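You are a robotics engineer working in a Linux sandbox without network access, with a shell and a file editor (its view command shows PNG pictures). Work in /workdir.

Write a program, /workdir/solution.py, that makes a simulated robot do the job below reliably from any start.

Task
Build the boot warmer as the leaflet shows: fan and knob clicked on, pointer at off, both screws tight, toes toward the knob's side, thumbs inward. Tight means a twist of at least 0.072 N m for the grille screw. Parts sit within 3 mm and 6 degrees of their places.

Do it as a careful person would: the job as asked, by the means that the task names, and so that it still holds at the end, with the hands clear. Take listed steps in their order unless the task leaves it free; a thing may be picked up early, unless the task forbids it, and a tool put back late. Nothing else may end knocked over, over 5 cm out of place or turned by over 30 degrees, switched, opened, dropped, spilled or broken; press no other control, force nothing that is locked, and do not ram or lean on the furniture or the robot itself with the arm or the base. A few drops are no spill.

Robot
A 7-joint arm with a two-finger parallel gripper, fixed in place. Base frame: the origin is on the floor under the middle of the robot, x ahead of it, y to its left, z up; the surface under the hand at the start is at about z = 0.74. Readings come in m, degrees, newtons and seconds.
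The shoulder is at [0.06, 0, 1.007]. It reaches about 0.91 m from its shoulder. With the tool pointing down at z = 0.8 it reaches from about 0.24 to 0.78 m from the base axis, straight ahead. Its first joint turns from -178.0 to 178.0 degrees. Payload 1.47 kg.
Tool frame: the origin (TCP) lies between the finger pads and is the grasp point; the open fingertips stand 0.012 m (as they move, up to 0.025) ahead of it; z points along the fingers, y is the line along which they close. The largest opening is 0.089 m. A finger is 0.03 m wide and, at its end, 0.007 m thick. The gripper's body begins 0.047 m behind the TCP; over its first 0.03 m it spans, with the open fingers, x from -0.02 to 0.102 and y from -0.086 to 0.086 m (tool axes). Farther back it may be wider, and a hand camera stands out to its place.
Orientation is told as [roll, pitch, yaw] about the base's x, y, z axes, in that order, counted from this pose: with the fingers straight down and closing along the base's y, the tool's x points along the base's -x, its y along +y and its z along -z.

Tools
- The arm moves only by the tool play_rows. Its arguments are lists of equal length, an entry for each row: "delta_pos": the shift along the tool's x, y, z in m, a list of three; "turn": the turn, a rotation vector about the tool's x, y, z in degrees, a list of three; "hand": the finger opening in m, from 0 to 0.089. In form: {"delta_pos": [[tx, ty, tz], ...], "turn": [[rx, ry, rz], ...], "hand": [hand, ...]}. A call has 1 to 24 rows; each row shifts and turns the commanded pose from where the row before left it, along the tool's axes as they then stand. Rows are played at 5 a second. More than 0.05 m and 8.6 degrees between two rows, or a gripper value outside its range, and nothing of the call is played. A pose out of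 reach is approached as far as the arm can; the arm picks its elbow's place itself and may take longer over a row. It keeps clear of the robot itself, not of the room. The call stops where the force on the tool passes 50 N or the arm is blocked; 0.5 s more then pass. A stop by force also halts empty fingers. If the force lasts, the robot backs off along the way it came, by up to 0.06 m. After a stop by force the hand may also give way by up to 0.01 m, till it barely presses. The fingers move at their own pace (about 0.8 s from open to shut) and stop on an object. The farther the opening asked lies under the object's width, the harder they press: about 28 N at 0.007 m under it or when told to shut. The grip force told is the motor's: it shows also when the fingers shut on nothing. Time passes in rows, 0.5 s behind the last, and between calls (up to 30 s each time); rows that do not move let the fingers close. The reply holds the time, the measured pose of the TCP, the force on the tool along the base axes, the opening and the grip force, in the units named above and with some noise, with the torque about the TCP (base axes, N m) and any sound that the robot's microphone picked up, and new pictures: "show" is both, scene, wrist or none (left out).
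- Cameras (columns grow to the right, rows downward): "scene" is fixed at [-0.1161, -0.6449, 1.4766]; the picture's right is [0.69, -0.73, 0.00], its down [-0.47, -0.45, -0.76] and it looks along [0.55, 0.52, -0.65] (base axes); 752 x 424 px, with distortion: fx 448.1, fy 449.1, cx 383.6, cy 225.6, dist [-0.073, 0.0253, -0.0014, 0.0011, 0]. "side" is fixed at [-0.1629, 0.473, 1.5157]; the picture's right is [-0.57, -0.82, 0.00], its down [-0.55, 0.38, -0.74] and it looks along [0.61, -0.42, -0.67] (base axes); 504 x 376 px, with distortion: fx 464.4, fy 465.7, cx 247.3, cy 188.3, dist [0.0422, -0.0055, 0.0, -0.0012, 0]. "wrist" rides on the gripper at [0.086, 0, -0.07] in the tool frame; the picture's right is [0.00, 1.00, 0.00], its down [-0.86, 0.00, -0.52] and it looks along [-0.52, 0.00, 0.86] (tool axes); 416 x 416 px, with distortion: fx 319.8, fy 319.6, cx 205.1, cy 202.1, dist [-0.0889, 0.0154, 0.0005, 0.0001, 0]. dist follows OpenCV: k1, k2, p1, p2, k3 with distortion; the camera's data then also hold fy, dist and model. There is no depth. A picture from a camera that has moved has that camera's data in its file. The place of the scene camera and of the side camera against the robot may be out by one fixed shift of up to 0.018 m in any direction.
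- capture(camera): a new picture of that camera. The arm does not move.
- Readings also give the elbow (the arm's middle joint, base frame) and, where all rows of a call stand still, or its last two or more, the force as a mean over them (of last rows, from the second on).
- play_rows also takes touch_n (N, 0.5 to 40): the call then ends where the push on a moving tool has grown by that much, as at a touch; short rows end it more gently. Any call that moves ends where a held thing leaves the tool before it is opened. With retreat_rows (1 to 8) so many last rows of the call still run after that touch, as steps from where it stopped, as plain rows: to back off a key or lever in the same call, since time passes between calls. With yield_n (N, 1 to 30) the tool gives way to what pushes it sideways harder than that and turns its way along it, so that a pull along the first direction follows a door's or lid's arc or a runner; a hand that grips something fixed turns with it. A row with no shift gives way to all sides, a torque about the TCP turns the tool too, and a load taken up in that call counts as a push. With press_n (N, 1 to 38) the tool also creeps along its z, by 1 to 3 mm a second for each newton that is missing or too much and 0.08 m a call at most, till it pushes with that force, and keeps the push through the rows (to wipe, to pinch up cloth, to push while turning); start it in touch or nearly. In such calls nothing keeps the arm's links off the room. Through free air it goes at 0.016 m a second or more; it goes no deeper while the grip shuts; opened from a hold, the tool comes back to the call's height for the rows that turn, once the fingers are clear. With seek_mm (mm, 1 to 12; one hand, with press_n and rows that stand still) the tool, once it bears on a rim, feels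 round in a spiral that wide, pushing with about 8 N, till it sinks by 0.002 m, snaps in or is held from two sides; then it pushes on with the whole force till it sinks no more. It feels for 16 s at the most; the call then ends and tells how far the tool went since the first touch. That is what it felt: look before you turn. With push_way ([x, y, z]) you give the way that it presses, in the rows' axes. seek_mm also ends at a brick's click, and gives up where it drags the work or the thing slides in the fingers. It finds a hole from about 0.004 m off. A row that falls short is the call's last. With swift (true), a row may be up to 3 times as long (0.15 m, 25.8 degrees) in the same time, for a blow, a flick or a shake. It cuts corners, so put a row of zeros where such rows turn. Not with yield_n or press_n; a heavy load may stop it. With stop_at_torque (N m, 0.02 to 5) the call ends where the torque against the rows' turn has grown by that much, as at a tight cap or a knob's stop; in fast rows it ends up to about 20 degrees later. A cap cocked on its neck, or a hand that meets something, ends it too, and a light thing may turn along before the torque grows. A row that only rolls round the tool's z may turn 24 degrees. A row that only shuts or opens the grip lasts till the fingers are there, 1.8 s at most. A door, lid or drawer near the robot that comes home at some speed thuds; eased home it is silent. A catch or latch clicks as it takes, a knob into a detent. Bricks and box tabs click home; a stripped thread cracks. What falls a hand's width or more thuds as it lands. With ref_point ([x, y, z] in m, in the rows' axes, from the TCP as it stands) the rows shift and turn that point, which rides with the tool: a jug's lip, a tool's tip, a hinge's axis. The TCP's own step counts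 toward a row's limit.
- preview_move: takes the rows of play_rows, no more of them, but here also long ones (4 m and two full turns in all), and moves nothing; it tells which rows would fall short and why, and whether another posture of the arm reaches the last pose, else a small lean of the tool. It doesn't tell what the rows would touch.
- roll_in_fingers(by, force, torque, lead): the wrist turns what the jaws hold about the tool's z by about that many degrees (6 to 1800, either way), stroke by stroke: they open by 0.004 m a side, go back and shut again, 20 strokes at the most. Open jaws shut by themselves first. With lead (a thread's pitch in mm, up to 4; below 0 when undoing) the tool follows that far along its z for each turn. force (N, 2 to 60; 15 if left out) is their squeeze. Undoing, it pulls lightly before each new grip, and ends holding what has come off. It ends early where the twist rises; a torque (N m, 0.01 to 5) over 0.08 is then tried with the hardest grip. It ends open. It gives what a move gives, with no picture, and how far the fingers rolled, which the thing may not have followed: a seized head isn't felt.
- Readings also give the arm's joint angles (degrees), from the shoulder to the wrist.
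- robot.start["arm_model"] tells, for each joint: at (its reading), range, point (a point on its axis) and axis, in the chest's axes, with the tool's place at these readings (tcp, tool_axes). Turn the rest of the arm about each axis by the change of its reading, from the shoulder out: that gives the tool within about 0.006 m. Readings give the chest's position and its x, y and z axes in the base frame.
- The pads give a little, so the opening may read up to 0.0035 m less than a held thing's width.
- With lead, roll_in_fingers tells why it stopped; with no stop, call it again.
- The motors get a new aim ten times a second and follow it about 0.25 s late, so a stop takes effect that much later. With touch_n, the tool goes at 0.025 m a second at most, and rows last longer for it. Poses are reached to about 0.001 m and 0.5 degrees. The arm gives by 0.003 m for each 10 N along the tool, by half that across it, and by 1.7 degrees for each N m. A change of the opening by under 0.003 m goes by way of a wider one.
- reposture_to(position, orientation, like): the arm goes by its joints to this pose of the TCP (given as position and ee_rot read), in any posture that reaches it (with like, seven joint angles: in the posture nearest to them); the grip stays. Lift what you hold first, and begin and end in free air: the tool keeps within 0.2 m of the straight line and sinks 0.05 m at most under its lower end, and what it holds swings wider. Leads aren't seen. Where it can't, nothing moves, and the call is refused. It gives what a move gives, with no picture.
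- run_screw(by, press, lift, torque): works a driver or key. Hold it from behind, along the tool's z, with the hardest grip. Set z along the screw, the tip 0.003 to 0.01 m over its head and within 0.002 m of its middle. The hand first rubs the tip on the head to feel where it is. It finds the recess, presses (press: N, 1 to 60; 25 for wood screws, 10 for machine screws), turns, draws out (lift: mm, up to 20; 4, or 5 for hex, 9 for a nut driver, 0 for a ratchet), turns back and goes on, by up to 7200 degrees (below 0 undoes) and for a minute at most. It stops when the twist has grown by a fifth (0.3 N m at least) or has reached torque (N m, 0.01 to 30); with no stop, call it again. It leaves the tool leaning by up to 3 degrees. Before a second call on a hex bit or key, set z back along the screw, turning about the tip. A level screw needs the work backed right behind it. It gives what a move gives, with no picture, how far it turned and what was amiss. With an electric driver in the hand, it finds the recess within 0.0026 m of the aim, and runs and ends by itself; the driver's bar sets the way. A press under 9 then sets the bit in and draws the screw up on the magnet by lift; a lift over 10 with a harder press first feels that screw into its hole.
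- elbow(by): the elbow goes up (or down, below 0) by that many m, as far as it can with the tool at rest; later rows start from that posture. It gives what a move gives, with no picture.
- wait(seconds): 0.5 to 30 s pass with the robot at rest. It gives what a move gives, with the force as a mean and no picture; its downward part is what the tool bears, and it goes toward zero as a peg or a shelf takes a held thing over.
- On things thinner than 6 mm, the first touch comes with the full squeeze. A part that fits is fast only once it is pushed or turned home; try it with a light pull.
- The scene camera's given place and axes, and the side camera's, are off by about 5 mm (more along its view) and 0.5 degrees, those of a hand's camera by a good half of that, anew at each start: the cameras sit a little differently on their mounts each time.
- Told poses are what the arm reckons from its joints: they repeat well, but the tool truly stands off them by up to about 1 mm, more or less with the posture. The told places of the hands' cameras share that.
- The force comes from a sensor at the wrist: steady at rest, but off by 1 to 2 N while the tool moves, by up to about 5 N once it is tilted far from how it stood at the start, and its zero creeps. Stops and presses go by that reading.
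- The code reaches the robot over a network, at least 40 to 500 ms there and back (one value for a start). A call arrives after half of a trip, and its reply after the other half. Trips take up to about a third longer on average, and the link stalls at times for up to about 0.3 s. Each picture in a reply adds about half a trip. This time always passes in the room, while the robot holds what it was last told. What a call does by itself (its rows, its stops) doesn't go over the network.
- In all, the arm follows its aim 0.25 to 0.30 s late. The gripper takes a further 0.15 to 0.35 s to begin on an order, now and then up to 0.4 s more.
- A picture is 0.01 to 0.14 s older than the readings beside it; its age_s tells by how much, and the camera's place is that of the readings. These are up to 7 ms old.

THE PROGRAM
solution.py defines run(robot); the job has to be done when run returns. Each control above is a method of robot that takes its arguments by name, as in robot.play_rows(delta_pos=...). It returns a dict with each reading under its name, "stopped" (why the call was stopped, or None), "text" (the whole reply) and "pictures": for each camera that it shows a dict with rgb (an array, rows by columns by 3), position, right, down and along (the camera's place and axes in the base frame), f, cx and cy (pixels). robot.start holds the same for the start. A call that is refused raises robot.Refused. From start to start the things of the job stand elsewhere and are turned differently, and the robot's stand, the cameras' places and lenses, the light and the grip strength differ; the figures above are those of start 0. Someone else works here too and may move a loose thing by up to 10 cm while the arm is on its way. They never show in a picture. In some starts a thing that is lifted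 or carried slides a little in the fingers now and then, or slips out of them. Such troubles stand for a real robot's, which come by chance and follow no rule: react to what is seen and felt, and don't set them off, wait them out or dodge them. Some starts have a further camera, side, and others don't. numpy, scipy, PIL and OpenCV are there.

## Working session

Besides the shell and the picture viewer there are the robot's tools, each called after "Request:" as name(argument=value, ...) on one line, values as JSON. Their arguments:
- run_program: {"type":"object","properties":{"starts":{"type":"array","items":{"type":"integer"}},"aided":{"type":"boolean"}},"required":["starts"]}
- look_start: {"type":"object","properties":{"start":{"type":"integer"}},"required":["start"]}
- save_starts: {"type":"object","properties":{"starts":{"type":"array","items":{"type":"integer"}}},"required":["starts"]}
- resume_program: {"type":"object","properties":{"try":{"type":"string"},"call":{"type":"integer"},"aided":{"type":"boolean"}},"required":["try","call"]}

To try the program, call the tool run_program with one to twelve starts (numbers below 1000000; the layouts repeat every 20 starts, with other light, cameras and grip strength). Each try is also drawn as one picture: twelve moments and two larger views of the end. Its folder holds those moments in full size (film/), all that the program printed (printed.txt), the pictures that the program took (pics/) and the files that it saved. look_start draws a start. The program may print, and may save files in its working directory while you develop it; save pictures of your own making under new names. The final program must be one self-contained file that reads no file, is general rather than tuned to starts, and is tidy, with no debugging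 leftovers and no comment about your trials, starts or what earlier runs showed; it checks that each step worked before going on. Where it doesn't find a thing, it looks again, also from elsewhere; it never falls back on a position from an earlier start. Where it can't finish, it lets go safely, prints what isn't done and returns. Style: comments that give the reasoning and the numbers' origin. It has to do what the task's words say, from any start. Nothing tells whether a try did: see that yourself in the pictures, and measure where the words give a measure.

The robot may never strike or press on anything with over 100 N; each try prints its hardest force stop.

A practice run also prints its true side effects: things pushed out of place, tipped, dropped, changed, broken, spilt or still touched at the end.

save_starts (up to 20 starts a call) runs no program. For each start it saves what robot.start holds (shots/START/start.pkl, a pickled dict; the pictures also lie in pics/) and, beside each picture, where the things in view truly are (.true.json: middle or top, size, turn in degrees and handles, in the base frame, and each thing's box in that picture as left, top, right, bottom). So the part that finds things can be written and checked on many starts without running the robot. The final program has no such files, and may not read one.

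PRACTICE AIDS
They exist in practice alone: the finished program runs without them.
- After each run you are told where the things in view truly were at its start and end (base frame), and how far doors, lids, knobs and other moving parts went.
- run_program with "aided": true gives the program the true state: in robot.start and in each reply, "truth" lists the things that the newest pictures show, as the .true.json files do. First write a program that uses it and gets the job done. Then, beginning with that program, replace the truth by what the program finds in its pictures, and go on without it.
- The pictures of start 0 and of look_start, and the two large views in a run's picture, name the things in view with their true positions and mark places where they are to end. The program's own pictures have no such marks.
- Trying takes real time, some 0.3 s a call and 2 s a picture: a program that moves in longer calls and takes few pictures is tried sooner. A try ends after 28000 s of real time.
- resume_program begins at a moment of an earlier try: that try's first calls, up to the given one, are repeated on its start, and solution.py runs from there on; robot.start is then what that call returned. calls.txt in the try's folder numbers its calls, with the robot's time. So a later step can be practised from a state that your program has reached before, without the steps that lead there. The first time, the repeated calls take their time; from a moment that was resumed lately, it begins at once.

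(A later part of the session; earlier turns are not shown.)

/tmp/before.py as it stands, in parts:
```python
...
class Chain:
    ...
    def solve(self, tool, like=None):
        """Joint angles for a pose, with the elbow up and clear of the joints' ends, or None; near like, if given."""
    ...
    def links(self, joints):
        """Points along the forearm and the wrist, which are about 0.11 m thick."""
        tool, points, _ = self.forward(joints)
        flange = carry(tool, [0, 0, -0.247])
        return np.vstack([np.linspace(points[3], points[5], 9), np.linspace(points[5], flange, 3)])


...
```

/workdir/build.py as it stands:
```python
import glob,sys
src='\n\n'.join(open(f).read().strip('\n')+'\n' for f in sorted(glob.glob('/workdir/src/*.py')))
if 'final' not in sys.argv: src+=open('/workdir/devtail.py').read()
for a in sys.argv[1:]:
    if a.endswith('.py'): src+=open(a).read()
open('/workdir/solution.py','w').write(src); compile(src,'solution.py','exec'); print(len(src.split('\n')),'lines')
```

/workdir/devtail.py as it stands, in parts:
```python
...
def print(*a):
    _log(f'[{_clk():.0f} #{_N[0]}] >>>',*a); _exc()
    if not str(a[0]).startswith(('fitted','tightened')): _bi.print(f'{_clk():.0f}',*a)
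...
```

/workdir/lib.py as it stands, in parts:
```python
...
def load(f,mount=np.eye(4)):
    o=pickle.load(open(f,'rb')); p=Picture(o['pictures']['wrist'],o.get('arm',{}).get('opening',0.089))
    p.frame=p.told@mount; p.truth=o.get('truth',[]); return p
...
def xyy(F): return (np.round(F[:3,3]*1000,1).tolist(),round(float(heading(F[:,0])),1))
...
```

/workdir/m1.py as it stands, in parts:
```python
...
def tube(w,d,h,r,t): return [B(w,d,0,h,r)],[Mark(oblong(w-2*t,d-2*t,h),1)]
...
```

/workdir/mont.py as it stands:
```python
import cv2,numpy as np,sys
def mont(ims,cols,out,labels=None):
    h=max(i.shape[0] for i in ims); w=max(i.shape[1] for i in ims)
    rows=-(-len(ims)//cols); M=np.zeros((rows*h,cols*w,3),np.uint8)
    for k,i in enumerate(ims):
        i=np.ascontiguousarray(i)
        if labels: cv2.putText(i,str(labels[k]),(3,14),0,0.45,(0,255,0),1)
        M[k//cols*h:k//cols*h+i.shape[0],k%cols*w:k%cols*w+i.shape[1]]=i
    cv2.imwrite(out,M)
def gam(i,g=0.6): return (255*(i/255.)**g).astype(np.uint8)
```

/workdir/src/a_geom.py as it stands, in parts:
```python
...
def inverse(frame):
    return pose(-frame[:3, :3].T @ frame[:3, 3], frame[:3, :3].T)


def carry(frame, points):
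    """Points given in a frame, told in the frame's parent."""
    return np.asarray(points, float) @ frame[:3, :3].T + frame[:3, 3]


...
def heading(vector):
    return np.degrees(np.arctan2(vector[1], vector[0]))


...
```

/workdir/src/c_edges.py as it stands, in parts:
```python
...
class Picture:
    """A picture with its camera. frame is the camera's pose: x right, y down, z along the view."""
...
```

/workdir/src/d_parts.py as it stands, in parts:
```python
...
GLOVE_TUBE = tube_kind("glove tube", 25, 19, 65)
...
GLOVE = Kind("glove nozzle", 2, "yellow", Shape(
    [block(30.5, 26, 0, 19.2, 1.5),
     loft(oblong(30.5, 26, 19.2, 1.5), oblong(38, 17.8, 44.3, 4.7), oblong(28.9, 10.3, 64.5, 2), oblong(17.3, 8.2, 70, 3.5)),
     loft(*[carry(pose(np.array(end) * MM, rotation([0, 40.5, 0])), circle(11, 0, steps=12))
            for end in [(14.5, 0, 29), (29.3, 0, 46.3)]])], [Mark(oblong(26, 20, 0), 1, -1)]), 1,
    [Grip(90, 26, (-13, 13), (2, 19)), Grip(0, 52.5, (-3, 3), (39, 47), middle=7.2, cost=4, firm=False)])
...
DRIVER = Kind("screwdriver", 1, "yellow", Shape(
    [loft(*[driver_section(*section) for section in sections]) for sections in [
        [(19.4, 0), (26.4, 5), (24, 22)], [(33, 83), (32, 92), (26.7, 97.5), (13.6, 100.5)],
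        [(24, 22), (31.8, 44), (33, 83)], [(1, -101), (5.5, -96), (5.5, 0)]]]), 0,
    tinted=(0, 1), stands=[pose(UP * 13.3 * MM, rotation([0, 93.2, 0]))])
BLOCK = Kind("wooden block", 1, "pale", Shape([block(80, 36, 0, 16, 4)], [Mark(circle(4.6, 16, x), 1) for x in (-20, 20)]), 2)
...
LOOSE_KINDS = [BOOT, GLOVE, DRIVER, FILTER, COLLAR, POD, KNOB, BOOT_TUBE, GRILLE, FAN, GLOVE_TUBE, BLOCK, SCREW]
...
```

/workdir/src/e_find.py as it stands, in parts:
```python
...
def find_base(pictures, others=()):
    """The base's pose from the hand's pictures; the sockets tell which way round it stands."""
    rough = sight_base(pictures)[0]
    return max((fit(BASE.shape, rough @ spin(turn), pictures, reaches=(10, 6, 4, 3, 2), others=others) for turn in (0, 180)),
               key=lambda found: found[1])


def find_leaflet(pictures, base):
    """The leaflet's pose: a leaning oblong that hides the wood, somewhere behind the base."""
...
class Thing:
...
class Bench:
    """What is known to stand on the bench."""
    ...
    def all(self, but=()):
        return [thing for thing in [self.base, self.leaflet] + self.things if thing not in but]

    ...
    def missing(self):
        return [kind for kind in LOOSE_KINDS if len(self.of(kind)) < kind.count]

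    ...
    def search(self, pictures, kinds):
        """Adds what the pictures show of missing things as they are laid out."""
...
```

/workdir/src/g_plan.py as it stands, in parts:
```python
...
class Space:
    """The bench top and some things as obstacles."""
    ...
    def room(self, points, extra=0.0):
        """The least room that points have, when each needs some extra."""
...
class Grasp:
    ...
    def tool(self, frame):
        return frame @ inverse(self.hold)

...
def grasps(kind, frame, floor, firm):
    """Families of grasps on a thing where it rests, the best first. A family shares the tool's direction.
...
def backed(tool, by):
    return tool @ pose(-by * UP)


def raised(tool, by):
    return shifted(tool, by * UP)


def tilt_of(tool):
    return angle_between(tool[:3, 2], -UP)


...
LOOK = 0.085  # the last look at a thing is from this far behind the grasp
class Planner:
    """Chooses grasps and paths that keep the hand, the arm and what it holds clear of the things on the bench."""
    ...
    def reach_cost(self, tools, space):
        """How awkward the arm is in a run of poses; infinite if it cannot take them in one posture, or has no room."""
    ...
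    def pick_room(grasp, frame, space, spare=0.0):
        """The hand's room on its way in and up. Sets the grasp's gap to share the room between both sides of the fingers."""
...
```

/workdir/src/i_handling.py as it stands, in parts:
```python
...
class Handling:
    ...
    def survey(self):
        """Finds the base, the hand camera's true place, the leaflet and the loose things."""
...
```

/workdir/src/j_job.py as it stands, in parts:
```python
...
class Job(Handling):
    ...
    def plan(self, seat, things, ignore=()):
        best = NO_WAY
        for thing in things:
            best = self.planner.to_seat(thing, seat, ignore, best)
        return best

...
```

```bash
cd /workdir && sed -n '/^class Picture/,/def project/p' src/c_edges.py; cat runs/044_start50/pics/006_wrist.json; cat src/b0_hand.py | head -36
cat > t22.py <<'EOF'
from lib import *
import os
from PIL import Image
def rawpic(f,opening=0.089):
    d=json.load(open(f[:-4]+'.json')); d['rgb']=np.array(Image.open(f).convert('RGB')); return Picture(d,opening)
def survey_of(run,layout):
    fs=sorted(glob.glob(f'/workdir/runs/{run}/pics/*_wrist.png'))[1:]
    wide=[rawpic(f) for f in fs[:11]]
    st=pickle.load(open(f'/workdir/shots/{layout}/start.pkl','rb'))
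    class R: start=st; Refused=KeyError
    j=Job(R); base,_=find_base(wide)
    j.bench=Bench(base,find_leaflet(wide,base)[0],wide); j.planner=Planner(j.arm.chain,j.bench); j.bench.search(wide,LOOSE_KINDS)
    return j
if __name__=='__main__':
    j=survey_of('044_start50',10); b=j.bench
    print(xyy(b.base.frame),xyy(b.leaflet.frame))
    for t in b.things: print(t.kind.name,xyy(t.frame),round(t.score,2))
EOF
python3 t22.py
```

```text
class Picture:
    """A picture with its camera. frame is the camera's pose: x right, y down, z along the view."""

    def __init__(self, data, opening=None):
        self.data, self.rgb = data, np.asarray(data["rgb"])[..., :3]
        self.size = np.array(self.rgb.shape[1::-1])
        self.focal = np.array([data["f"], data.get("fy", data["f"])], float)
        self.centre = np.array([data["cx"], data["cy"]], float)
        self.dist = np.array(data.get("dist", [0] * 5), float)
        axes = Rotation.from_matrix(np.array([data["right"], data["down"], data["along"]]).T).as_matrix()
        self.told = pose(data["position"], axes)
        self.frame = self.told
        self.opening = opening  # given for a picture in which the fingers are in the way
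        self.tool = None if opening is None else self.told @ inverse(CAMERA)
        self.cache = {}

    @property
    def eye(self):
        return self.frame[:3, 3]

    def project(self, points):
{"position": [0.0492, 0.4395, 1.1303], "right": [0.9997, 0.0243, -0.0013], "down": [0.0243, -0.9997, 0.0006], "along": [-0.0013, -0.0006, -1.0], "f": 319.8, "cx": 205.1, "cy": 202.1, "fy": 319.6, "dist": [-0.0889, 0.0154, 0.0005, 0.0001, 0], "model": "radial", "age_s": 0.131}# ---------------------------------------------------------------- the hand's shape
# Sizes are in mm in the tool frame, from the robot's description and from pictures of the hand.

SHOULDER = np.array([0.06, 0.0, 1.007])
WIDE_OPEN = 0.089
CAMERA = pose([0.0862, 0.0, -0.0695], rotation([0, -31.14, 0]) @ rotation([0, 0, 90]))  # the hand camera's told place
PAD_HALF_WIDTH, PAD_LENGTH, PALM = 15 * MM, 42 * MM, -46.5 * MM
# The palm, the housing, the camera, its bracket, and a box opposite the camera.
BODY = [block(42, 108, -80, -46.5), cylinder(84, -250, -77), block(40, 36, -102, -64, x=90), block(50, 20, -140, -85, x=58),
        block(24, 40, -140, -86, x=-48)]
HULL = Solid(np.vstack([solid.corners for solid in BODY])).corners


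def tip_depth(opening):
    """How far the fingertips stand ahead of the TCP. They ride on 55 mm links: 12 mm open, 25 mm shut."""
    return 0.012 + 0.055 * (np.sqrt(1 - ((opening / 2 - 0.009) / 0.055) ** 2) - 0.7643)


@functools.cache
def fingers_at(millimetres):
    half, tip = millimetres / 2, tip_depth(millimetres * MM) / MM
    pads = [solid for side in (-1, 1) for solid in (block(30, 7, tip - 42, tip, y=side * (half + 3.5)),
                                                    block(30, 14, tip - 42, tip - 7, y=side * (half + 7.5)))]
    links = [loft(oblong(22, 17, tip - 40, y=side * (half + 10)), oblong(22, 17, tip - 54, y=side * (half + 10)),
                  oblong(22, 1, tip - 72, y=side * (half + 41)), oblong(22, 1, tip - 84, y=side * (half + 41)),
                  oblong(22, 14, -62, y=side * 20)) for side in (-1, 1)]
    return pads, links


def finger_solids(opening):
    return sum(fingers_at(round(opening / MM)), [])


class OpenFingers:
    """The straight stretches of the open fingers' outline, as the hand camera sees it."""

([433.7, 365.5, 795.0], -45.0) ([608.0, 472.4, 740.0], -43.7)
boot nozzle ([53.6, 559.9, 740.0], -33.3) 0.88
boot nozzle ([253.2, 523.8, 740.0], -23.8) 0.88
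glove nozzle ([731.7, 12.4, 740.0], 65.8) 0.85
glove nozzle ([780.7, 175.5, 740.0], -147.4) 0.83
screwdriver ([373.6, 237.9, 753.3], -49.9) 0.67
filter pad ([665.9, 291.1, 740.0], -14.3) 0.85
drip collar ([274.6, 624.8, 740.0], 129.3) 0.67
drip collar ([182.9, 709.7, 740.0], 168.9) 0.64
scent pod ([317.2, 185.7, 740.0], 139.6) 0.8
scent pod ([133.0, 490.3, 740.0], 96.9) 0.77
knob ([651.9, -62.1, 740.0], -12.5) 0.88
boot tube ([380.0, 680.7, 740.0], 146.5) 0.78
boot tube ([366.0, 608.5, 740.0], 7.5) 0.78
grille ([610.5, 192.9, 740.0], 33.9) 0.84
fan wheel ([520.1, 6.5, 740.0], 10.3) 0.81
glove tube ([458.3, 683.2, 740.0], 155.2) 0.75
glove tube ([217.8, 381.9, 740.0], 163.2) 0.6
wooden block ([604.4, 82.6, 740.0], 135.0) 0.76
screw ([650.6, 29.0, 740.0], 0.0) 0.77
screw ([527.1, 171.5, 740.0], 0.0) 0.58
```

```bash
cd /workdir && cat > t23.py <<'EOF'
from t22 import *
j=survey_of('044_start50',10); b=j.bench
keep=[t for t in b.things if t.kind in (DRIVER,BLOCK,GLOVE) or (t.kind is GLOVE_TUBE and t.frame[1,3]>0.6)]
b.things=keep; tube=[t for t in keep if t.kind is GLOVE_TUBE][0]
for s in j.seats[:15]:
    t=Thing(s.kind,b.base.frame@s.frame); t.fitted=True; b.things.append(t)
pickle.dump(dict(base=b.base.frame,leaflet=b.leaflet.frame,things=[(t.kind.name,t.frame,t.fitted) for t in b.things],bare=b.bare,top=b.top.corners),open('/tmp/s50.p','wb'))
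seat=j.seats[15]; print(seat.kind.name)
print(j.plan(seat,[tube]).cost)
P=j.planner; space=Space(b.all(but=[tube]))
print('tube in leaflet frame',carry(inverse(b.leaflet.frame),tube.middle))
for fam in grasps(tube.kind,tube.frame,None,False):
    g=fam[0]; T=g.tool(tube.frame)
    tools=[T,backed(T,LOOK),raised(T,0.05)]
    js=[P.chain.solve(t) for t in tools]
    print(round(g.cost,1),'w',round(g.width*1e3),'tilt',round(tilt_of(T)),'dir',round(heading(T[:3,2])),'cam',round(heading(T[:3,0])),'reach',round(P.reach_cost(tools,space),1),[None if q is None else round(space.room(P.chain.links(q),0.06)*1e3) for q in js],'room',[round(P.pick_room(q,tube.frame,space)*1e3) for q in fam[:16:4]])
EOF
python3 t23.py
```

```text
glove tube
inf
tube in leaflet frame [-0.25395223  0.04893801  0.0325    ]
0.6 w 19 tilt 0 dir 0 cam -25 reach inf [None, None, None] room [-49, -45, -45, -38]
0.6 w 19 tilt 0 dir 0 cam 155 reach inf [None, None, None] room [-14, -14, -17, -14]
0.7 w 25 tilt 0 dir 0 cam -115 reach inf [None, None, None] room [-16, -15, -16, -14]
0.7 w 25 tilt 0 dir 0 cam 65 reach inf [None, None, None] room [-16, -16, -16, -15]
1.8 w 19 tilt 15 dir -25 cam -25 reach inf [None, None, None] room [-27, -23, -29, -23]
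1.8 w 19 tilt 15 dir 155 cam -25 reach inf [None, None, None] room [-65, -62, -66, -65]
1.8 w 19 tilt 15 dir 155 cam 155 reach inf [None, None, None] room [-34, -35, -32, -37]
1.8 w 19 tilt 15 dir -25 cam 155 reach inf [None, None, None] room [5, 7, 3, 11]
1.9 w 25 tilt 15 dir -115 cam -115 reach inf [None, None, None] room [-15, -14, -13, -14]
1.9 w 25 tilt 15 dir 65 cam -115 reach inf [None, 30, None] room [-16, -12, -13, -11]
1.9 w 25 tilt 15 dir 65 cam 65 reach inf [None, 30, None] room [-16, -11, -11, -12]
1.9 w 25 tilt 15 dir -115 cam 65 reach inf [None, None, None] room [-15, -14, -13, -14]
2.7 w 19 tilt 25 dir -25 cam -25 reach inf [None, None, None] room [-14, -12, -8, -5]
2.7 w 19 tilt 25 dir 155 cam -25 reach inf [None, None, None] room [-68, -69, -68, -69]
2.7 w 19 tilt 25 dir 155 cam 155 reach inf [None, None, None] room [-45, -45, -45, -40]
2.7 w 19 tilt 25 dir -25 cam 155 reach inf [None, None, None] room [7, 12, 17, 15]
2.7 w 25 tilt 25 dir -115 cam -115 reach inf [None, None, None] room [-12, -11, -13, -10]
2.7 w 25 tilt 25 dir 65 cam -115 reach 2.1 [21, 30, 30] room [-13, -10, -13, -7]
2.7 w 25 tilt 25 dir 65 cam 65 reach 0.1 [11, 30, 30] room [-12, -10, -14, -7]
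2.7 w 25 tilt 25 dir -115 cam 65 reach inf [None, None, None] room [-12, -11, -13, -10]
3.6 w 25 tilt 35 dir -115 cam -115 reach inf [None, None, None] room [-9, -8, -9, -8]
3.6 w 25 tilt 35 dir 65 cam -115 reach inf [-41, 25, 30] room [-11, -9, -8, -6]
3.6 w 25 tilt 35 dir 65 cam 65 reach inf [-14, 25, 18] room [-11, -10, -9, -6]
3.6 w 25 tilt 35 dir -115 cam 65 reach inf [None, None, None] room [-9, -8, -9, -8]
3.6 w 19 tilt 35 dir -25 cam -25 reach inf [None, None, None] room [-4, 0, -2, 1]
3.6 w 19 tilt 35 dir 155 cam -25 reach inf [None, None, None] room [-68, -71, -69, -73]
3.6 w 19 tilt 35 dir 155 cam 155 reach inf [None, None, None] room [-55, -55, -58, -58]
3.6 w 19 tilt 35 dir -25 cam 155 reach inf [None, None, None] room [6, 13, 6, 13]
4.4 w 25 tilt 45 dir -115 cam -115 reach inf [None, None, None] room [-6, -6, -8, -7]
4.4 w 25 tilt 45 dir 65 cam -115 reach inf [-8, 25, 12] room [-9, -9, -12, -9]
4.4 w 25 tilt 45 dir 65 cam 65 reach inf [-8, 25, 12] room [-9, -9, -12, -9]
4.4 w 25 tilt 45 dir -115 cam 65 reach inf [None, None, None] room [-6, -6, -8, -7]
4.7 w 19 tilt 45 dir -25 cam -25 reach inf [None, None, None] room [9, 6, 15, 17]
4.7 w 19 tilt 45 dir 155 cam -25 reach inf [None, None, None] room [-68, -69, -68, -66]
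4.7 w 19 tilt 45 dir 155 cam 155 reach inf [None, None, None] room [-64, -66, -64, -64]
4.7 w 19 tilt 45 dir -25 cam 155 reach inf [None, None, None] room [-1, -4, 5, 10]
6.1 w 25 tilt 55 dir -115 cam -115 reach inf [None, None, None] room [-4, -3, -3, -5]
6.1 w 25 tilt 55 dir 65 cam -115 reach inf [-59, -18, -8] room [-24, -28, -20, -20]
6.1 w 25 tilt 55 dir 65 cam 65 reach inf [-56, -25, -8] room [-21, -20, -20, -18]
6.1 w 25 tilt 55 dir -115 cam 65 reach inf [None, None, None] room [-24, -28, -18, -20]
6.2 w 19 tilt 55 dir -25 cam -25 reach inf [None, None, None] room [10, 6, 5, 15]
6.2 w 19 tilt 55 dir 155 cam -25 reach inf [None, None, None] room [-69, -70, -68, -70]
6.2 w 19 tilt 55 dir 155 cam 155 reach inf [None, None, None] room [-74, -71, -70, -71]
6.2 w 19 tilt 55 dir -25 cam 155 reach inf [None, None, None] room [-23, -27, -28, -12]
7.7 w 25 tilt 63 dir -115 cam -115 reach inf [None, None, None] room [2, 2, 2, -3]
7.7 w 25 tilt 63 dir 65 cam -115 reach inf [-45, -23, -36] room [-41, -42, -39, -45]
7.7 w 25 tilt 63 dir 65 cam 65 reach inf [-47, -29, -50] room [-20, -21, -20, -22]
7.7 w 25 tilt 63 dir -115 cam 65 reach inf [None, None, None] room [-41, -41, -39, -32]
7.7 w 19 tilt 63 dir -25 cam -25 reach inf [None, None, None] room [10, 11, 10, 11]
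7.7 w 19 tilt 63 dir 155 cam -25 reach inf [None, None, None] room [-80, -81, -78, -75]
7.7 w 19 tilt 63 dir 155 cam 155 reach inf [None, None, None] room [-80, -81, -78, -76]
7.7 w 19 tilt 63 dir -25 cam 155 reach inf [None, None, None] room [-40, -39, -38, -31]
```

```bash
cd /workdir && for r in 023_start10 036_start30 037_start30; do echo $r; tail -3 runs/$r/printed.txt | cut -c1-200; grep -a 'take glove tube' runs/$r/log.txt | cut -c1-200; done; sed -n 36,60p src/b0_hand.py
```

```text
023_start10
GRIP 21.0 0.0 1798061328.215011
036_start30
           ~~~~~~~~~~~~~~~~~~~^^^^^^^^^^^^^^^^^^^^^^^^^^^^
cv2.error: OpenCV(4.12.0) /io/opencv/modules/calib3d/src/undistort.dispatch.cpp:347: error: (-215:Assertion failed) CV_IS_MAT(_src) && CV_IS_MAT(_dst) && (_src->rows == 1 || _src->cols == 1) && (_dst-

037_start30
562 FAILED 0
1115 FAILED 1

    middle, radius = np.zeros(3), 0.05

    def __init__(self, opening):
        inner = opening / 2 / MM
        ends = MM * np.array([[[14.7, inner + 8.3, 8.7], [14.7, inner + 8.3, -4.3]],
                              [[14.7, inner + 3, 10.7], [14.7, inner + 7.6, 10.7]],
                              [[10.5, inner, 9.5], [-10.5, inner, 9.5]],
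                              [[-13.5, inner, 5.5], [-13.5, inner, -24.5]],
                              [[14.7, inner + 9.3, -9.3], [14.7, inner + 9.3, -16.3]]])
        self.ends = np.concatenate([ends, ends * [1, -1, 1]])

    def edges(self, eye, spacing):
        points = np.concatenate([np.linspace(*ends, 12) for ends in self.ends])
        return points, np.repeat(unit(self.ends[:, 1] - self.ends[:, 0]), 12, 0), np.zeros(len(points))


@functools.cache
def hand_points(millimetres):
    """Groups of points all over the hand, each with the room that it needs for being sparse and less well known."""
    pads, links = fingers_at(millimetres)
    return [(np.vstack([solid.surface(spacing * MM) for solid in solids]), extra * MM)
            for solids, spacing, extra in [(pads, 3.5, 0), (links, 6, 1), (BODY[:1], 6, 0), (BODY[1:], 12, 6)]]grep: runs/023_start10/log.txt: No such file or directory
```

```bash
cd /workdir && python3 - <<'EOF'
from lib import *
from t22 import rawpic
fs=sorted(glob.glob('runs/044_start50/pics/*_wrist.png'))
ims=[gam(rawpic(f).rgb,0.8)[...,::-1].copy() for f in fs[-16:-8]]
mont(ims,4,'v/a.png',[f[-13:-10] for f in fs[-16:-8]])
EOF
```

```text
(no output)
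```

View /workdir/v/a.png

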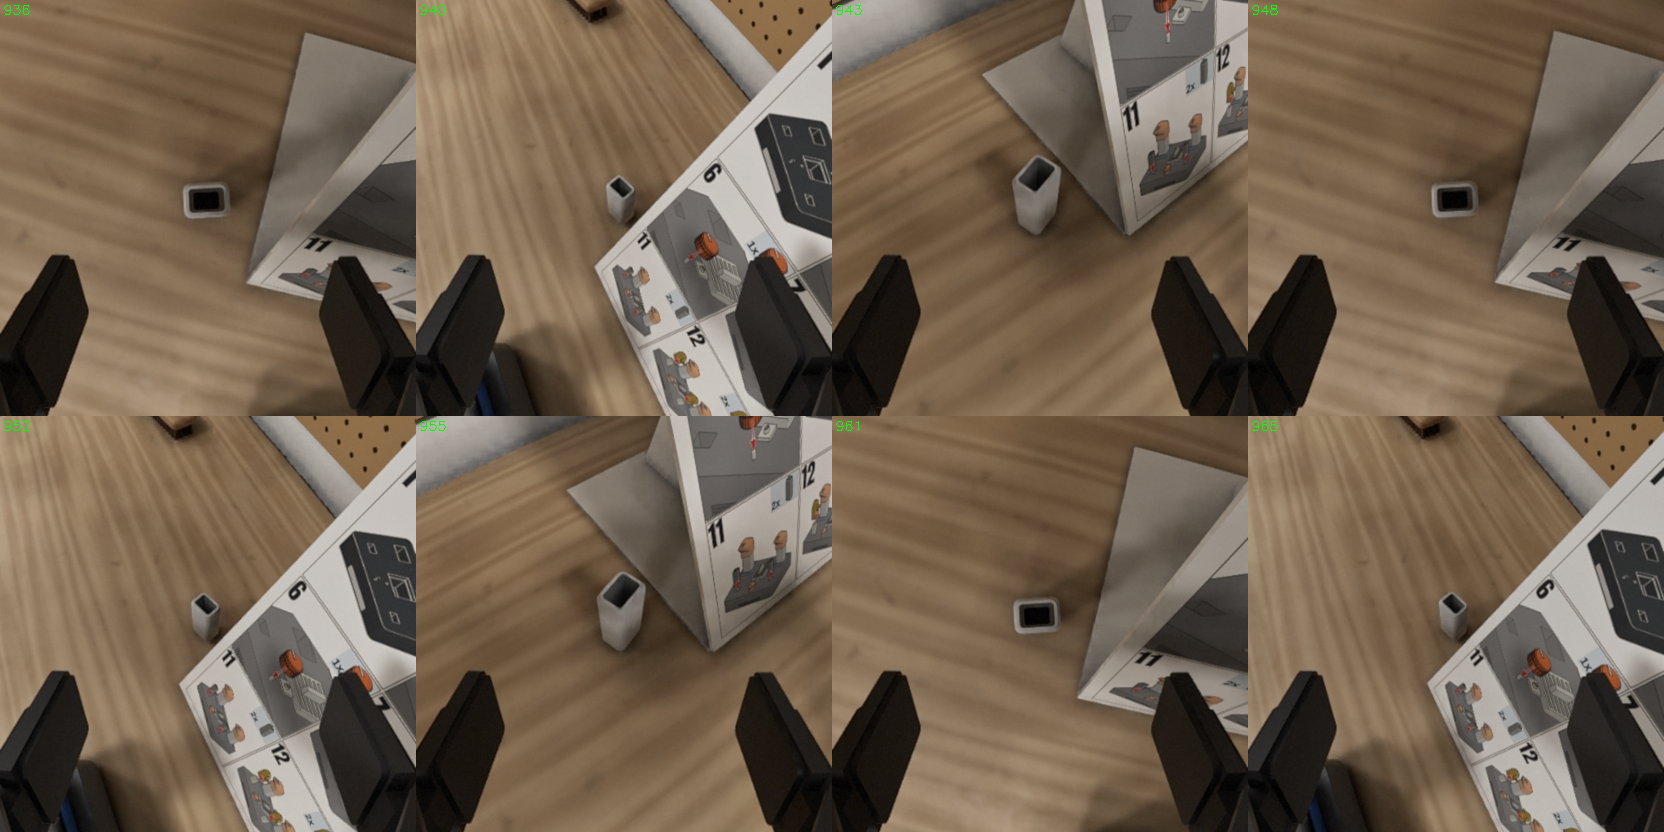

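```bash
cd /workdir && for f in t5 t6 t7 t8 t9 t10 t11 t12 t13 t14 t15 t20; do echo "== $f $(wc -l <$f.py)"; head -4 $f.py | cut -c1-170; done; ls -d runs/*/ | sed 's/.*_start//;s/\///' | awk '{print $1%20}' | sort -n | uniq -c | tr '\n' ';'; ls *.p *.pkl 2>/dev/null; nproc
```

```text
== t5 17
from lib import *
ims=[]
for run in ['035_start25','035_start26','035_start29']:
    m=pic(run,20).state['mount']; ps=[]
== t6 15
from lib import *
from t4 import bench_for
# planner coverage: each rest on a free part of the bench
j=job_at('034_start21',int(sorted(glob.glob('runs/034_start21/at*.p'))[0][-6:-2])); b=j.bench; P=j.planner
== t7 12
from lib import *
ims=[]
for s in (11,4):
    W=[pic(f'030_start{s}',n) for n in range(1,12)]; M=pickle.load(open(f'runs/029_start{s}/cal.p','rb'))[0]
== t8 32
from lib import *
from scipy.optimize import least_squares
D=[]
for s in (0,4,11,15):
== t9 12
from lib import *
for run in ['031_start0','031_start11','032_start1','032_start2','032_start3']:
    out=[]
    for f in sorted(glob.glob(f'runs/{run}/p[0-9]*.pkl')):
== t10 12
from lib import *
j=job_at('034_start21',int(sorted(glob.glob('runs/034_start21/at*.p'))[0][-6:-2])); b=j.bench; P=j.planner
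kind=SCREW; old=b.of(kind)[0]; b.things.remove(old)
for k in (FAN,FILTER,GRILLE): b.things.remove(b.of(k)[0])
== t11 12
from lib import *
from t4 import bench_for,tr
cases=[('036_start25',91),('036_start25',123),('036_start25',151),('036_start25',71),('036_start25',160),('036_start26',80),('036_start26',83),('036_start29',77),('035_st
for run,n in cases[int(sys.argv[1])::2]:
== t12 18
from t4 import *
def case(run,n):
    e=pickle.load(open(f'runs/{run}/ex{n:03d}.p','rb')); p=pic(run,n)
    j=job_at(run,int(sorted(glob.glob(f'runs/{run}/at*.p'))[0][-6:-2])); b=j.bench; b.base.frame=p.state['base']; b.things=[]
== t13 10
from t12 import *
for run,n in CASES[:4]:
    j,t=case(run,n); P=j.planner; t0=time.time()
    t.frame=t.frame@spin(heading(t.frame[2,:2])); 
== t14 17
from t4 import *
ims=[]
for run,ns in [('037_start25',(30,37,44,45,52,53)),('037_start29',(33,46,47,57,58))]:
  for n in ns:
== t15 11
from t4 import *
# review of lying screws on the bench and deck
for run in ('037_start25','037_start26','037_start29'):
  for f in sorted(glob.glob(f'runs/{run}/ex*.p')):
== t20 12
from lib import *
ns=[int(x) for x in open('/tmp/ns').read().split()]
for n in ns:
    p=pic('038_start42',n); mask=np.ones_like(p.clear); out=[]
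     31 0;      4 1;      6 2;      4 3;      5 4;      7 5;      6 6;      3 7;      3 8;      5 9;      4 10;      5 11;      1 12;      3 15;2
```

```bash
cd /workdir && python3 - <<'EOF'
import json,glob,collections
for s in range(20):
    T={}
    for f in glob.glob(f'shots/{s}/pics/*.true.json'):
        d=json.load(open(f)); L=d if isinstance(d,list) else d.get('things',d)
        for t in L: T[(t['name'],tuple(round(x,3) for x in t.get('centre',t.get('top',[0]))))]=t
    c=collections.Counter(n for n,_ in T); print(s,len(T),{k:v for k,v in c.items() if k not in ('filter pad','fan grille','scent pod','boot tube','drip collar','boot nozzle','glove tube','glove nozzle','fan wheel')})
print(list(T.values())[0])
EOF
sed -n '/^def find_leaflet/,/^def /p' src/e_find.py | head -40; sed -n '/^def sight_base/,/^def /p' src/e_find.py | head -30
```

```text
0 16 {'grille screw': 1}
1 16 {'grille screw': 1}
2 16 {'grille screw': 1}
3 16 {'grille screw': 1}
4 16 {'grille screw': 1}
5 16 {'grille screw': 1}
6 16 {'timer knob': 1}
7 16 {'grille screw': 1}
8 16 {'grille screw': 1}
9 16 {'grille screw': 1}
10 16 {'grille screw': 1}
11 16 {'grille screw': 1}
12 16 {'grille screw': 1}
13 16 {'timer knob': 1}
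14 16 {'grille screw': 1}
15 16 {'timer knob': 1}
16 16 {'grille screw': 1}
17 16 {'timer knob': 1}
18 16 {'grille screw': 1}
19 16 {'grille screw': 1}
{'name': 'filter pad', 'centre': [0.602, 0.078, 0.748], 'size': [0.058, 0.058, 0.016], 'yaw': 8.0, 'tilt': 0, 'foot_top_z': [0.74, 0.756], 'box': [404, 147, 432, 167]}
def find_leaflet(pictures, base):
    """The leaflet's pose: a leaning oblong that hides the wood, somewhere behind the base."""
    across = np.linspace(-0.2, 0.2, 60)
    probes = [(chart(pictures, TABLE, "wood")[1], np.array([[x, -0.012, 0] for x in across]))]
    for height in (0.01, 0.06, 0.12):
        wood = chart(pictures, TABLE + height, "wood")[0]
        probes += [(1 - wood, np.array([[x, height * LEAN, 0] for x in across])),
                   (wood, np.array([[x, height * LEAN, 0] for x in (-0.23, -0.22, 0.22, 0.23)]))]
    outward = unit(base[:2, 3])
    behind = (CHART - base[:2, 3]) @ outward
    frame, _ = best_match(probes, heading(outward) - 90 + np.arange(-40, 41, 2), (behind > 0.1) & (behind < 0.45))
    return fit(LEAFLET.shape, frame, pictures, reaches=(6, 4, 3, 2))


def calibrate(stations, wide, base):
def sight_base(pictures):
    """The base's rough pose, but for a half turn: a dark oblong with wood all round. Also how well that fits, up to 1."""
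    top = np.vstack([around(oblong(270 - inset, 180 - inset, 0)) for inset in (20, 50, 110)])
    probes = [(chart(pictures, TABLE + DECK, "dark")[0], top),
              (chart(pictures, TABLE + DECK, "wood")[1], around(oblong(300, 210, 0)))]
    frame, match = best_match(probes, range(0, 180, 4), np.linalg.norm(CHART, axis=2) < 0.85)
    return shifted(frame, DECK * UP), match


def find_base(pictures, others=()):
```

```bash
cd /workdir && grep -n "at{" devtail.py | cut -c1-400; cat > x_survey.py <<'EOF'

def run(robot):
    import pickle
    j=Job(robot); j.survey(); b=j.bench
    pickle.dump(dict(start={k:v for k,v in robot.start.items() if k!='pictures'},base=b.base.frame,leaflet=b.leaflet.frame,things=[(t.kind.name,t.frame,t.score) for t in b.things],bare=b.bare,top=b.top.corners),open('survey.p','wb'))
    print('missing',[k.name for k in b.missing()],'min score',round(min(t.score for t in b.things),2))
EOF
python3 build.py final x_survey.py
```

```text
84:    _pk.dump(dict(state=_state(s),bare=b.bare,top=b.top.corners,homes={k.name:v for k,v in s.homes.items()},call=_N[0],aim=s.arm.aim,hand=s.arm.hand,start={k:v for k,v in s.robot.start.items() if k!='pictures'},done=[x.thing is not None for x in s.seats],screws=len(s.loose_screws)),open(f'at{_N[0]:04d}.p','wb'))
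2551 lines
```

Request:
run_program(starts=[12,13,14,15,16,17,18,19], aided=true)

```text
start 12: the program ran to its end; ended at 61 s after 54 calls; force stops 0; side effects: none; picture: runs/045_start12/film.png
truly, at the start (base frame, m): filter pad middle [0.609, -0.066, 0.748], turned -103.0 degrees; fan grille middle [0.619, 0.113, 0.752], turned -41.0 degrees; scent pod middle [0.299, 0.303, 0.758], turned -6.0 degrees; boot tube middle [0.213, 0.577, 0.795], turned 76.0 degrees; drip collar middle [0.357, 0.476, 0.746], turned 117.0 degrees; boot nozzle middle [0.428, 0.537, 0.77], turned 162.0 degrees; glove tube middle [0.342, 0.562, 0.772], turned -35.0 degrees; glove nozzle middle [0.7, 0.205, 0.775], turned -107.0 degrees; scent pod middle [0.174, 0.344, 0.758], turned 22.0 degrees; boot tube middle [0.103, 0.501, 0.795], turned -40.0 degrees; drip collar middle [0.098, 0.421, 0.746], turned 125.0 degrees; boot nozzle middle [0.254, 0.384, 0.77], turned 69.0 degrees; glove tube middle [0.506, 0.616, 0.772], turned 71.0 degrees; glove nozzle middle [0.752, -0.042, 0.775], turned 24.0 degrees; fan wheel middle [0.495, 0.058, 0.752], turned -38.0 degrees; grille screw middle [0.669, 0.054, 0.757], turned -51.0 degrees
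truly, at the end (base frame, m): filter pad middle [0.609, -0.066, 0.748], turned -103.0 degrees; fan grille middle [0.619, 0.113, 0.752], turned -41.0 degrees; scent pod middle [0.299, 0.303, 0.758], turned -6.0 degrees; boot tube middle [0.213, 0.577, 0.795], turned 76.0 degrees; drip collar middle [0.357, 0.476, 0.746], turned 117.0 degrees; boot nozzle middle [0.428, 0.537, 0.77], turned 162.0 degrees; glove tube middle [0.342, 0.562, 0.772], turned -35.0 degrees; glove nozzle middle [0.7, 0.205, 0.775], turned -107.0 degrees; scent pod middle [0.174, 0.344, 0.758], turned 22.0 degrees; boot tube middle [0.103, 0.501, 0.795], turned -40.0 degrees; drip collar middle [0.098, 0.421, 0.746], turned 125.0 degrees; boot nozzle middle [0.254, 0.384, 0.77], turned 69.0 degrees; glove tube middle [0.506, 0.616, 0.772], turned 71.0 degrees; glove nozzle middle [0.752, -0.042, 0.775], turned 24.0 degrees; fan wheel middle [0.495, 0.058, 0.752], turned -38.0 degrees; grille screw middle [0.848, 0.11, 0.75], turned 16.0 degrees
missing [] min score 0.58

start 13: the program ran to its end; ended at 60 s after 54 calls; force stops 0; side effects: none; picture: runs/045_start13/film.png
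truly, at the start (base frame, m): filter pad middle [0.544, -0.383, 0.748], turned 173.0 degrees; fan grille middle [0.478, -0.262, 0.752], turned -81.0 degrees; scent pod middle [0.562, 0.305, 0.758], turned -167.0 degrees; boot tube middle [0.477, 0.196, 0.795], turned -111.0 degrees; drip collar middle [0.637, 0.419, 0.746], turned 76.0 degrees; boot nozzle middle [0.414, 0.328, 0.77], turned 175.0 degrees; glove tube middle [0.659, 0.117, 0.772], turned -145.0 degrees; glove nozzle middle [0.654, -0.199, 0.775], turned 20.0 degrees; scent pod middle [0.319, 0.191, 0.758], turned -81.0 degrees; boot tube middle [0.562, 0.231, 0.795], turned 124.0 degrees; drip collar middle [0.739, 0.331, 0.746], turned -135.0 degrees; boot nozzle middle [0.358, 0.457, 0.77], turned -89.0 degrees; glove tube middle [0.383, 0.104, 0.772], turned -42.0 degrees; glove nozzle middle [0.635, -0.48, 0.775], turned -88.0 degrees; fan wheel middle [0.313, -0.267, 0.752], turned -14.0 degrees; timer knob middle [0.302, -0.418, 0.75], turned -134.0 degrees
truly, at the end (base frame, m): filter pad middle [0.544, -0.383, 0.748], turned 173.0 degrees; fan grille middle [0.478, -0.262, 0.752], turned -81.0 degrees; scent pod middle [0.562, 0.305, 0.758], turned -167.0 degrees; boot tube middle [0.477, 0.196, 0.795], turned -111.0 degrees; drip collar middle [0.637, 0.419, 0.746], turned 76.0 degrees; boot nozzle middle [0.414, 0.328, 0.77], turned 175.0 degrees; glove tube middle [0.659, 0.117, 0.772], turned -145.0 degrees; glove nozzle middle [0.654, -0.199, 0.775], turned 20.0 degrees; scent pod middle [0.319, 0.191, 0.758], turned -81.0 degrees; boot tube middle [0.562, 0.231, 0.795], turned 124.0 degrees; drip collar middle [0.739, 0.331, 0.746], turned -135.0 degrees; boot nozzle middle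 [0.358, 0.457, 0.77], turned -89.0 degrees; glove tube middle [0.383, 0.104, 0.772], turned -42.0 degrees; glove nozzle middle [0.635, -0.48, 0.775], turned -88.0 degrees; fan wheel middle [0.313, -0.267, 0.752], turned -14.0 degrees; timer knob middle [0.302, -0.418, 0.75], turned -134.0 degrees
missing [] min score 0.54

start 14: the program ran to its end; ended at 62 s after 54 calls; force stops 0; side effects: none; picture: runs/045_start14/film.png
truly, at the start (base frame, m): filter pad middle [0.421, -0.345, 0.748], turned -2.0 degrees; fan grille middle [0.799, -0.375, 0.752], turned -147.0 degrees; scent pod middle [0.451, 0.185, 0.758], turned 91.0 degrees; boot tube middle [0.652, 0.219, 0.795], turned 148.0 degrees; drip collar middle [0.525, 0.109, 0.746], turned -85.0 degrees; boot nozzle middle [0.595, 0.12, 0.77], turned 1.0 degrees; glove tube middle [0.469, 0.31, 0.772], turned 122.0 degrees; glove nozzle middle [0.525, -0.483, 0.775], turned -128.0 degrees; scent pod middle [0.51, 0.176, 0.758], turned 159.0 degrees; boot tube middle [0.447, 0.097, 0.795], turned 51.0 degrees; drip collar middle [0.745, 0.339, 0.746], turned 153.0 degrees; boot nozzle middle [0.692, 0.13, 0.77], turned -143.0 degrees; glove tube middle [0.76, -0.004, 0.772], turned 177.0 degrees; glove nozzle middle [0.7, -0.385, 0.775], turned -54.0 degrees; fan wheel middle [0.442, -0.25, 0.752], turned 2.0 degrees; grille screw middle [0.538, -0.383, 0.75], turned -142.0 degrees
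truly, at the end (base frame, m): filter pad middle [0.421, -0.345, 0.748], turned -2.0 degrees; fan grille middle [0.799, -0.375, 0.752], turned -147.0 degrees; scent pod middle [0.451, 0.185, 0.758], turned 91.0 degrees; boot tube middle [0.652, 0.219, 0.795], turned 148.0 degrees; drip collar middle [0.525, 0.109, 0.746], turned -85.0 degrees; boot nozzle middle [0.595, 0.12, 0.77], turned 1.0 degrees; glove tube middle [0.469, 0.31, 0.772], turned 122.0 degrees; glove nozzle middle [0.525, -0.483, 0.775], turned -128.0 degrees; scent pod middle [0.51, 0.176, 0.758], turned 159.0 degrees; boot tube middle [0.447, 0.097, 0.795], turned 51.0 degrees; drip collar middle [0.745, 0.339, 0.746], turned 153.0 degrees; boot nozzle middle [0.692, 0.13, 0.77], turned -143.0 degrees; glove tube middle [0.76, -0.004, 0.772], turned 177.0 degrees; glove nozzle middle [0.7, -0.385, 0.775], turned -54.0 degrees; fan wheel middle [0.442, -0.25, 0.752], turned 2.0 degrees; timer knob middle [0.425, -0.638, 0.75], turned -9.0 degrees
missing [] min score 0.61

start 15: the program ran to its end; ended at 67 s after 54 calls; force stops 0; side effects: none; picture: runs/045_start15/film.png
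truly, at the start (base frame, m): filter pad middle [0.391, -0.363, 0.748], turned 169.0 degrees; fan grille middle [0.463, -0.261, 0.752], turned -95.0 degrees; scent pod middle [0.564, 0.268, 0.758], turned -22.0 degrees; boot tube middle [0.581, 0.17, 0.795], turned -174.0 degrees; drip collar middle [0.835, 0.255, 0.746], turned 136.0 degrees; boot nozzle middle [0.414, 0.333, 0.77], turned 42.0 degrees; glove tube middle [0.521, 0.34, 0.772], turned -160.0 degrees; glove nozzle middle [0.659, -0.489, 0.775], turned 22.0 degrees; scent pod middle [0.447, 0.215, 0.758], turned -126.0 degrees; boot tube middle [0.717, 0.04, 0.795], turned -119.0 degrees; drip collar middle [0.713, 0.296, 0.746], turned 119.0 degrees; boot nozzle middle [0.395, 0.132, 0.77], turned 70.0 degrees; glove tube middle [0.642, 0.116, 0.772], turned -90.0 degrees; glove nozzle middle [0.353, -0.281, 0.775], turned 111.0 degrees; fan wheel middle [0.684, -0.284, 0.752], turned -146.0 degrees; timer knob middle [0.468, -0.584, 0.75], turned -133.0 degrees
truly, at the end (base frame, m): filter pad middle [0.391, -0.363, 0.748], turned 169.0 degrees; fan grille middle [0.463, -0.261, 0.752], turned -95.0 degrees; scent pod middle [0.564, 0.268, 0.758], turned -22.0 degrees; boot tube middle [0.581, 0.17, 0.795], turned -174.0 degrees; drip collar middle [0.835, 0.255, 0.746], turned 136.0 degrees; boot nozzle middle [0.414, 0.333, 0.77], turned 42.0 degrees; glove tube middle [0.521, 0.34, 0.772], turned -160.0 degrees; glove nozzle middle [0.659, -0.489, 0.775], turned 22.0 degrees; scent pod middle [0.447, 0.215, 0.758], turned -126.0 degrees; boot tube middle [0.717, 0.04, 0.795], turned -119.0 degrees; drip collar middle [0.713, 0.296, 0.746], turned 119.0 degrees; boot nozzle middle [0.395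, 0.132, 0.77], turned 70.0 degrees; glove tube middle [0.642, 0.116, 0.772], turned -90.0 degrees; glove nozzle middle [0.353, -0.281, 0.775], turned 111.0 degrees; fan wheel middle [0.684, -0.284, 0.752], turned -146.0 degrees; timer knob middle [0.468, -0.584, 0.75], turned -133.0 degrees
missing [] min score 0.63

start 16: the program ran to its end; ended at 64 s after 54 calls; force stops 0; side effects: none; picture: runs/045_start16/film.png
truly, at the start (base frame, m): filter pad middle [0.652, 0.176, 0.748], turned 123.0 degrees; fan grille middle [0.47, 0.099, 0.752], turned -69.0 degrees; scent pod middle [0.035, 0.633, 0.758], turned 107.0 degrees; boot tube middle [0.128, 0.562, 0.795], turned 64.0 degrees; drip collar middle [0.165, 0.418, 0.746], turned 120.0 degrees; boot nozzle middle [0.216, 0.644, 0.77], turned 158.0 degrees; glove tube middle [0.073, 0.406, 0.772], turned -142.0 degrees; glove nozzle middle [0.563, 0.442, 0.775], turned -8.0 degrees; scent pod middle [0.279, 0.584, 0.758], turned -20.0 degrees; boot tube middle [0.192, 0.521, 0.795], turned -116.0 degrees; drip collar middle [0.264, 0.491, 0.746], turned 160.0 degrees; boot nozzle middle [0.383, 0.756, 0.77], turned 20.0 degrees; glove tube middle [0.485, 0.508, 0.772], turned -167.0 degrees; glove nozzle middle [0.726, 0.085, 0.775], turned -27.0 degrees; fan wheel middle [0.531, -0.053, 0.752], turned 42.0 degrees; grille screw middle [0.544, 0.167, 0.75], turned -144.0 degrees
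truly, at the end (base frame, m): filter pad middle [0.652, 0.176, 0.748], turned 123.0 degrees; fan grille middle [0.47, 0.099, 0.752], turned -69.0 degrees; scent pod middle [0.035, 0.633, 0.758], turned 107.0 degrees; boot tube middle [0.128, 0.562, 0.795], turned 64.0 degrees; drip collar middle [0.165, 0.418, 0.746], turned 120.0 degrees; boot nozzle middle [0.216, 0.644, 0.77], turned 158.0 degrees; glove tube middle [0.073, 0.406, 0.772], turned -142.0 degrees; glove nozzle middle [0.563, 0.442, 0.775], turned -8.0 degrees; scent pod middle [0.279, 0.584, 0.758], turned -20.0 degrees; boot tube middle [0.192, 0.521, 0.795], turned -116.0 degrees; drip collar middle [0.264, 0.491, 0.746], turned 160.0 degrees; boot nozzle middle [0.383, 0.756, 0.77], turned 20.0 degrees; glove tube middle [0.485, 0.508, 0.772], turned -167.0 degrees; glove nozzle middle [0.726, 0.085, 0.775], turned -27.0 degrees; fan wheel middle [0.531, -0.053, 0.752], turned 42.0 degrees; timer knob middle [0.723, -0.075, 0.75], turned 160.0 degrees
missing [] min score 0.56

start 17: the program ran to its end; ended at 59 s after 54 calls; force stops 0; side effects: none; picture: runs/045_start17/film.png
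truly, at the start (base frame, m): filter pad middle [0.829, 0.133, 0.748], turned -67.0 degrees; fan grille middle [0.519, 0.233, 0.752], turned -57.0 degrees; scent pod middle [0.014, 0.653, 0.758], turned -158.0 degrees; boot tube middle [0.353, 0.702, 0.795], turned 59.0 degrees; drip collar middle [0.193, 0.529, 0.746], turned -68.0 degrees; boot nozzle middle [0.282, 0.573, 0.77], turned 138.0 degrees; glove tube middle [0.227, 0.61, 0.772], turned -153.0 degrees; glove nozzle middle [0.68, 0.204, 0.775], turned 36.0 degrees; scent pod middle [0.23, 0.791, 0.758], turned 71.0 degrees; boot tube middle [0.117, 0.647, 0.795], turned 149.0 degrees; drip collar middle [0.017, 0.512, 0.746], turned 43.0 degrees; boot nozzle middle [0.224, 0.683, 0.77], turned -49.0 degrees; glove tube middle [0.101, 0.402, 0.772], turned -49.0 degrees; glove nozzle middle [0.681, -0.03, 0.775], turned 139.0 degrees; fan wheel middle [0.616, 0.282, 0.752], turned 139.0 degrees; timer knob middle [0.562, 0.062, 0.75], turned 152.0 degrees
truly, at the end (base frame, m): filter pad middle [0.829, 0.133, 0.748], turned -67.0 degrees; fan grille middle [0.519, 0.233, 0.752], turned -57.0 degrees; scent pod middle [0.014, 0.653, 0.758], turned -158.0 degrees; boot tube middle [0.353, 0.702, 0.795], turned 59.0 degrees; drip collar middle [0.193, 0.529, 0.746], turned -68.0 degrees; boot nozzle middle [0.282, 0.573, 0.77], turned 138.0 degrees; glove tube middle [0.227, 0.61, 0.772], turned -153.0 degrees; glove nozzle middle [0.68, 0.204, 0.775], turned 36.0 degrees; scent pod middle [0.23, 0.791, 0.758], turned 71.0 degrees; boot tube middle [0.117, 0.647, 0.795], turned 149.0 degrees; drip collar middle [0.017, 0.512, 0.746], turned 43.0 degrees; boot nozzle middle [0.224, 0.683, 0.77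], turned -49.0 degrees; glove tube middle [0.101, 0.402, 0.772], turned -49.0 degrees; glove nozzle middle [0.681, -0.03, 0.775], turned 139.0 degrees; fan wheel middle [0.616, 0.282, 0.752], turned 139.0 degrees; timer knob middle [0.562, 0.062, 0.75], turned 152.0 degrees
missing [] min score 0.63

start 18: the program ran to its end; ended at 60 s after 54 calls; force stops 0; side effects: none; picture: runs/045_start18/film.png
truly, at the start (base frame, m): filter pad middle [0.688, -0.114, 0.748], turned 5.0 degrees; fan grille middle [0.539, 0.167, 0.752], turned 130.0 degrees; scent pod middle [0.379, 0.595, 0.758], turned 179.0 degrees; boot tube middle [0.58, 0.448, 0.795], turned -63.0 degrees; drip collar middle [0.203, 0.505, 0.746], turned -79.0 degrees; boot nozzle middle [0.129, 0.429, 0.77], turned -154.0 degrees; glove tube middle [0.277, 0.599, 0.772], turned -73.0 degrees; glove nozzle middle [0.656, 0.353, 0.775], turned 112.0 degrees; scent pod middle [0.103, 0.567, 0.758], turned -108.0 degrees; boot tube middle [0.166, 0.62, 0.795], turned 123.0 degrees; drip collar middle [0.063, 0.725, 0.746], turned 169.0 degrees; boot nozzle middle [0.361, 0.754, 0.77], turned 112.0 degrees; glove tube middle [0.051, 0.526, 0.772], turned -85.0 degrees; glove nozzle middle [0.488, 0.058, 0.775], turned -90.0 degrees; fan wheel middle [0.72, 0.129, 0.752], turned -46.0 degrees; grille screw middle [0.709, 0.196, 0.75], turned -97.0 degrees
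truly, at the end (base frame, m): filter pad middle [0.688, -0.114, 0.748], turned 5.0 degrees; fan grille middle [0.539, 0.167, 0.752], turned 130.0 degrees; scent pod middle [0.379, 0.595, 0.758], turned 179.0 degrees; boot tube middle [0.58, 0.448, 0.795], turned -63.0 degrees; drip collar middle [0.203, 0.505, 0.746], turned -79.0 degrees; boot nozzle middle [0.129, 0.429, 0.77], turned -154.0 degrees; glove tube middle [0.277, 0.599, 0.772], turned -73.0 degrees; glove nozzle middle [0.656, 0.353, 0.775], turned 112.0 degrees; scent pod middle [0.103, 0.567, 0.758], turned -108.0 degrees; boot tube middle [0.166, 0.62, 0.795], turned 123.0 degrees; drip collar middle [0.063, 0.725, 0.746], turned 169.0 degrees; boot nozzle middle [0.361, 0.754, 0.77], turned 112.0 degrees; glove tube middle [0.051, 0.526, 0.772], turned -85.0 degrees; glove nozzle middle [0.488, 0.058, 0.775], turned -90.0 degrees; fan wheel middle [0.72, 0.129, 0.752], turned -46.0 degrees; timer knob middle [0.527, 0.001, 0.75], turned 95.0 degrees
missing [] min score 0.59

start 19: the program ran to its end; ended at 74 s after 54 calls; force stops 0; side effects: none; picture: runs/045_start19/film.png
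truly, at the start (base frame, m): filter pad middle [0.602, 0.078, 0.748], turned 8.0 degrees; fan grille middle [0.832, -0.11, 0.752], turned 138.0 degrees; scent pod middle [0.365, 0.55, 0.758], turned 163.0 degrees; boot tube middle [0.323, 0.49, 0.795], turned -39.0 degrees; drip collar middle [0.039, 0.513, 0.746], turned 28.0 degrees; boot nozzle middle [0.143, 0.631, 0.77], turned 99.0 degrees; glove tube middle [0.082, 0.424, 0.772], turned 53.0 degrees; glove nozzle middle [0.633, 0.376, 0.775], turned 60.0 degrees; scent pod middle [0.31, 0.285, 0.758], turned 12.0 degrees; boot tube middle [0.311, 0.621, 0.795], turned 25.0 degrees; drip collar middle [0.201, 0.409, 0.746], turned -158.0 degrees; boot nozzle middle [0.409, 0.61, 0.77], turned -126.0 degrees; glove tube middle [0.386, 0.419, 0.772], turned 14.0 degrees; glove nozzle middle [0.745, 0.178, 0.775], turned -95.0 degrees; fan wheel middle [0.552, -0.042, 0.752], turned -175.0 degrees; grille screw middle [0.497, 0.08, 0.75], turned 106.0 degrees
truly, at the end (base frame, m): filter pad middle [0.602, 0.078, 0.748], turned 8.0 degrees; fan grille middle [0.832, -0.11, 0.752], turned 138.0 degrees; scent pod middle [0.365, 0.55, 0.758], turned 163.0 degrees; boot tube middle [0.323, 0.49, 0.795], turned -39.0 degrees; drip collar middle [0.039, 0.513, 0.746], turned 28.0 degrees; boot nozzle middle [0.143, 0.631, 0.77], turned 99.0 degrees; glove tube middle [0.082, 0.424, 0.772], turned 53.0 degrees; glove nozzle middle [0.633, 0.376, 0.775], turned 60.0 degrees; scent pod middle [0.31, 0.285, 0.758], turned 12.0 degrees; boot tube middle [0.311, 0.621, 0.795], turned 25.0 degrees; drip collar middle [0.201, 0.409, 0.746], turned -158.0 degrees; boot nozzle middle [0.409, 0.61, 0.77], turned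 -126.0 degrees; glove tube middle [0.386, 0.419, 0.772], turned 14.0 degrees; glove nozzle middle [0.745, 0.178, 0.775], turned -95.0 degrees; fan wheel middle [0.552, -0.042, 0.752], turned -175.0 degrees; timer knob middle [0.718, -0.069, 0.75], turned 112.0 degrees
missing [] min score 0.51
```

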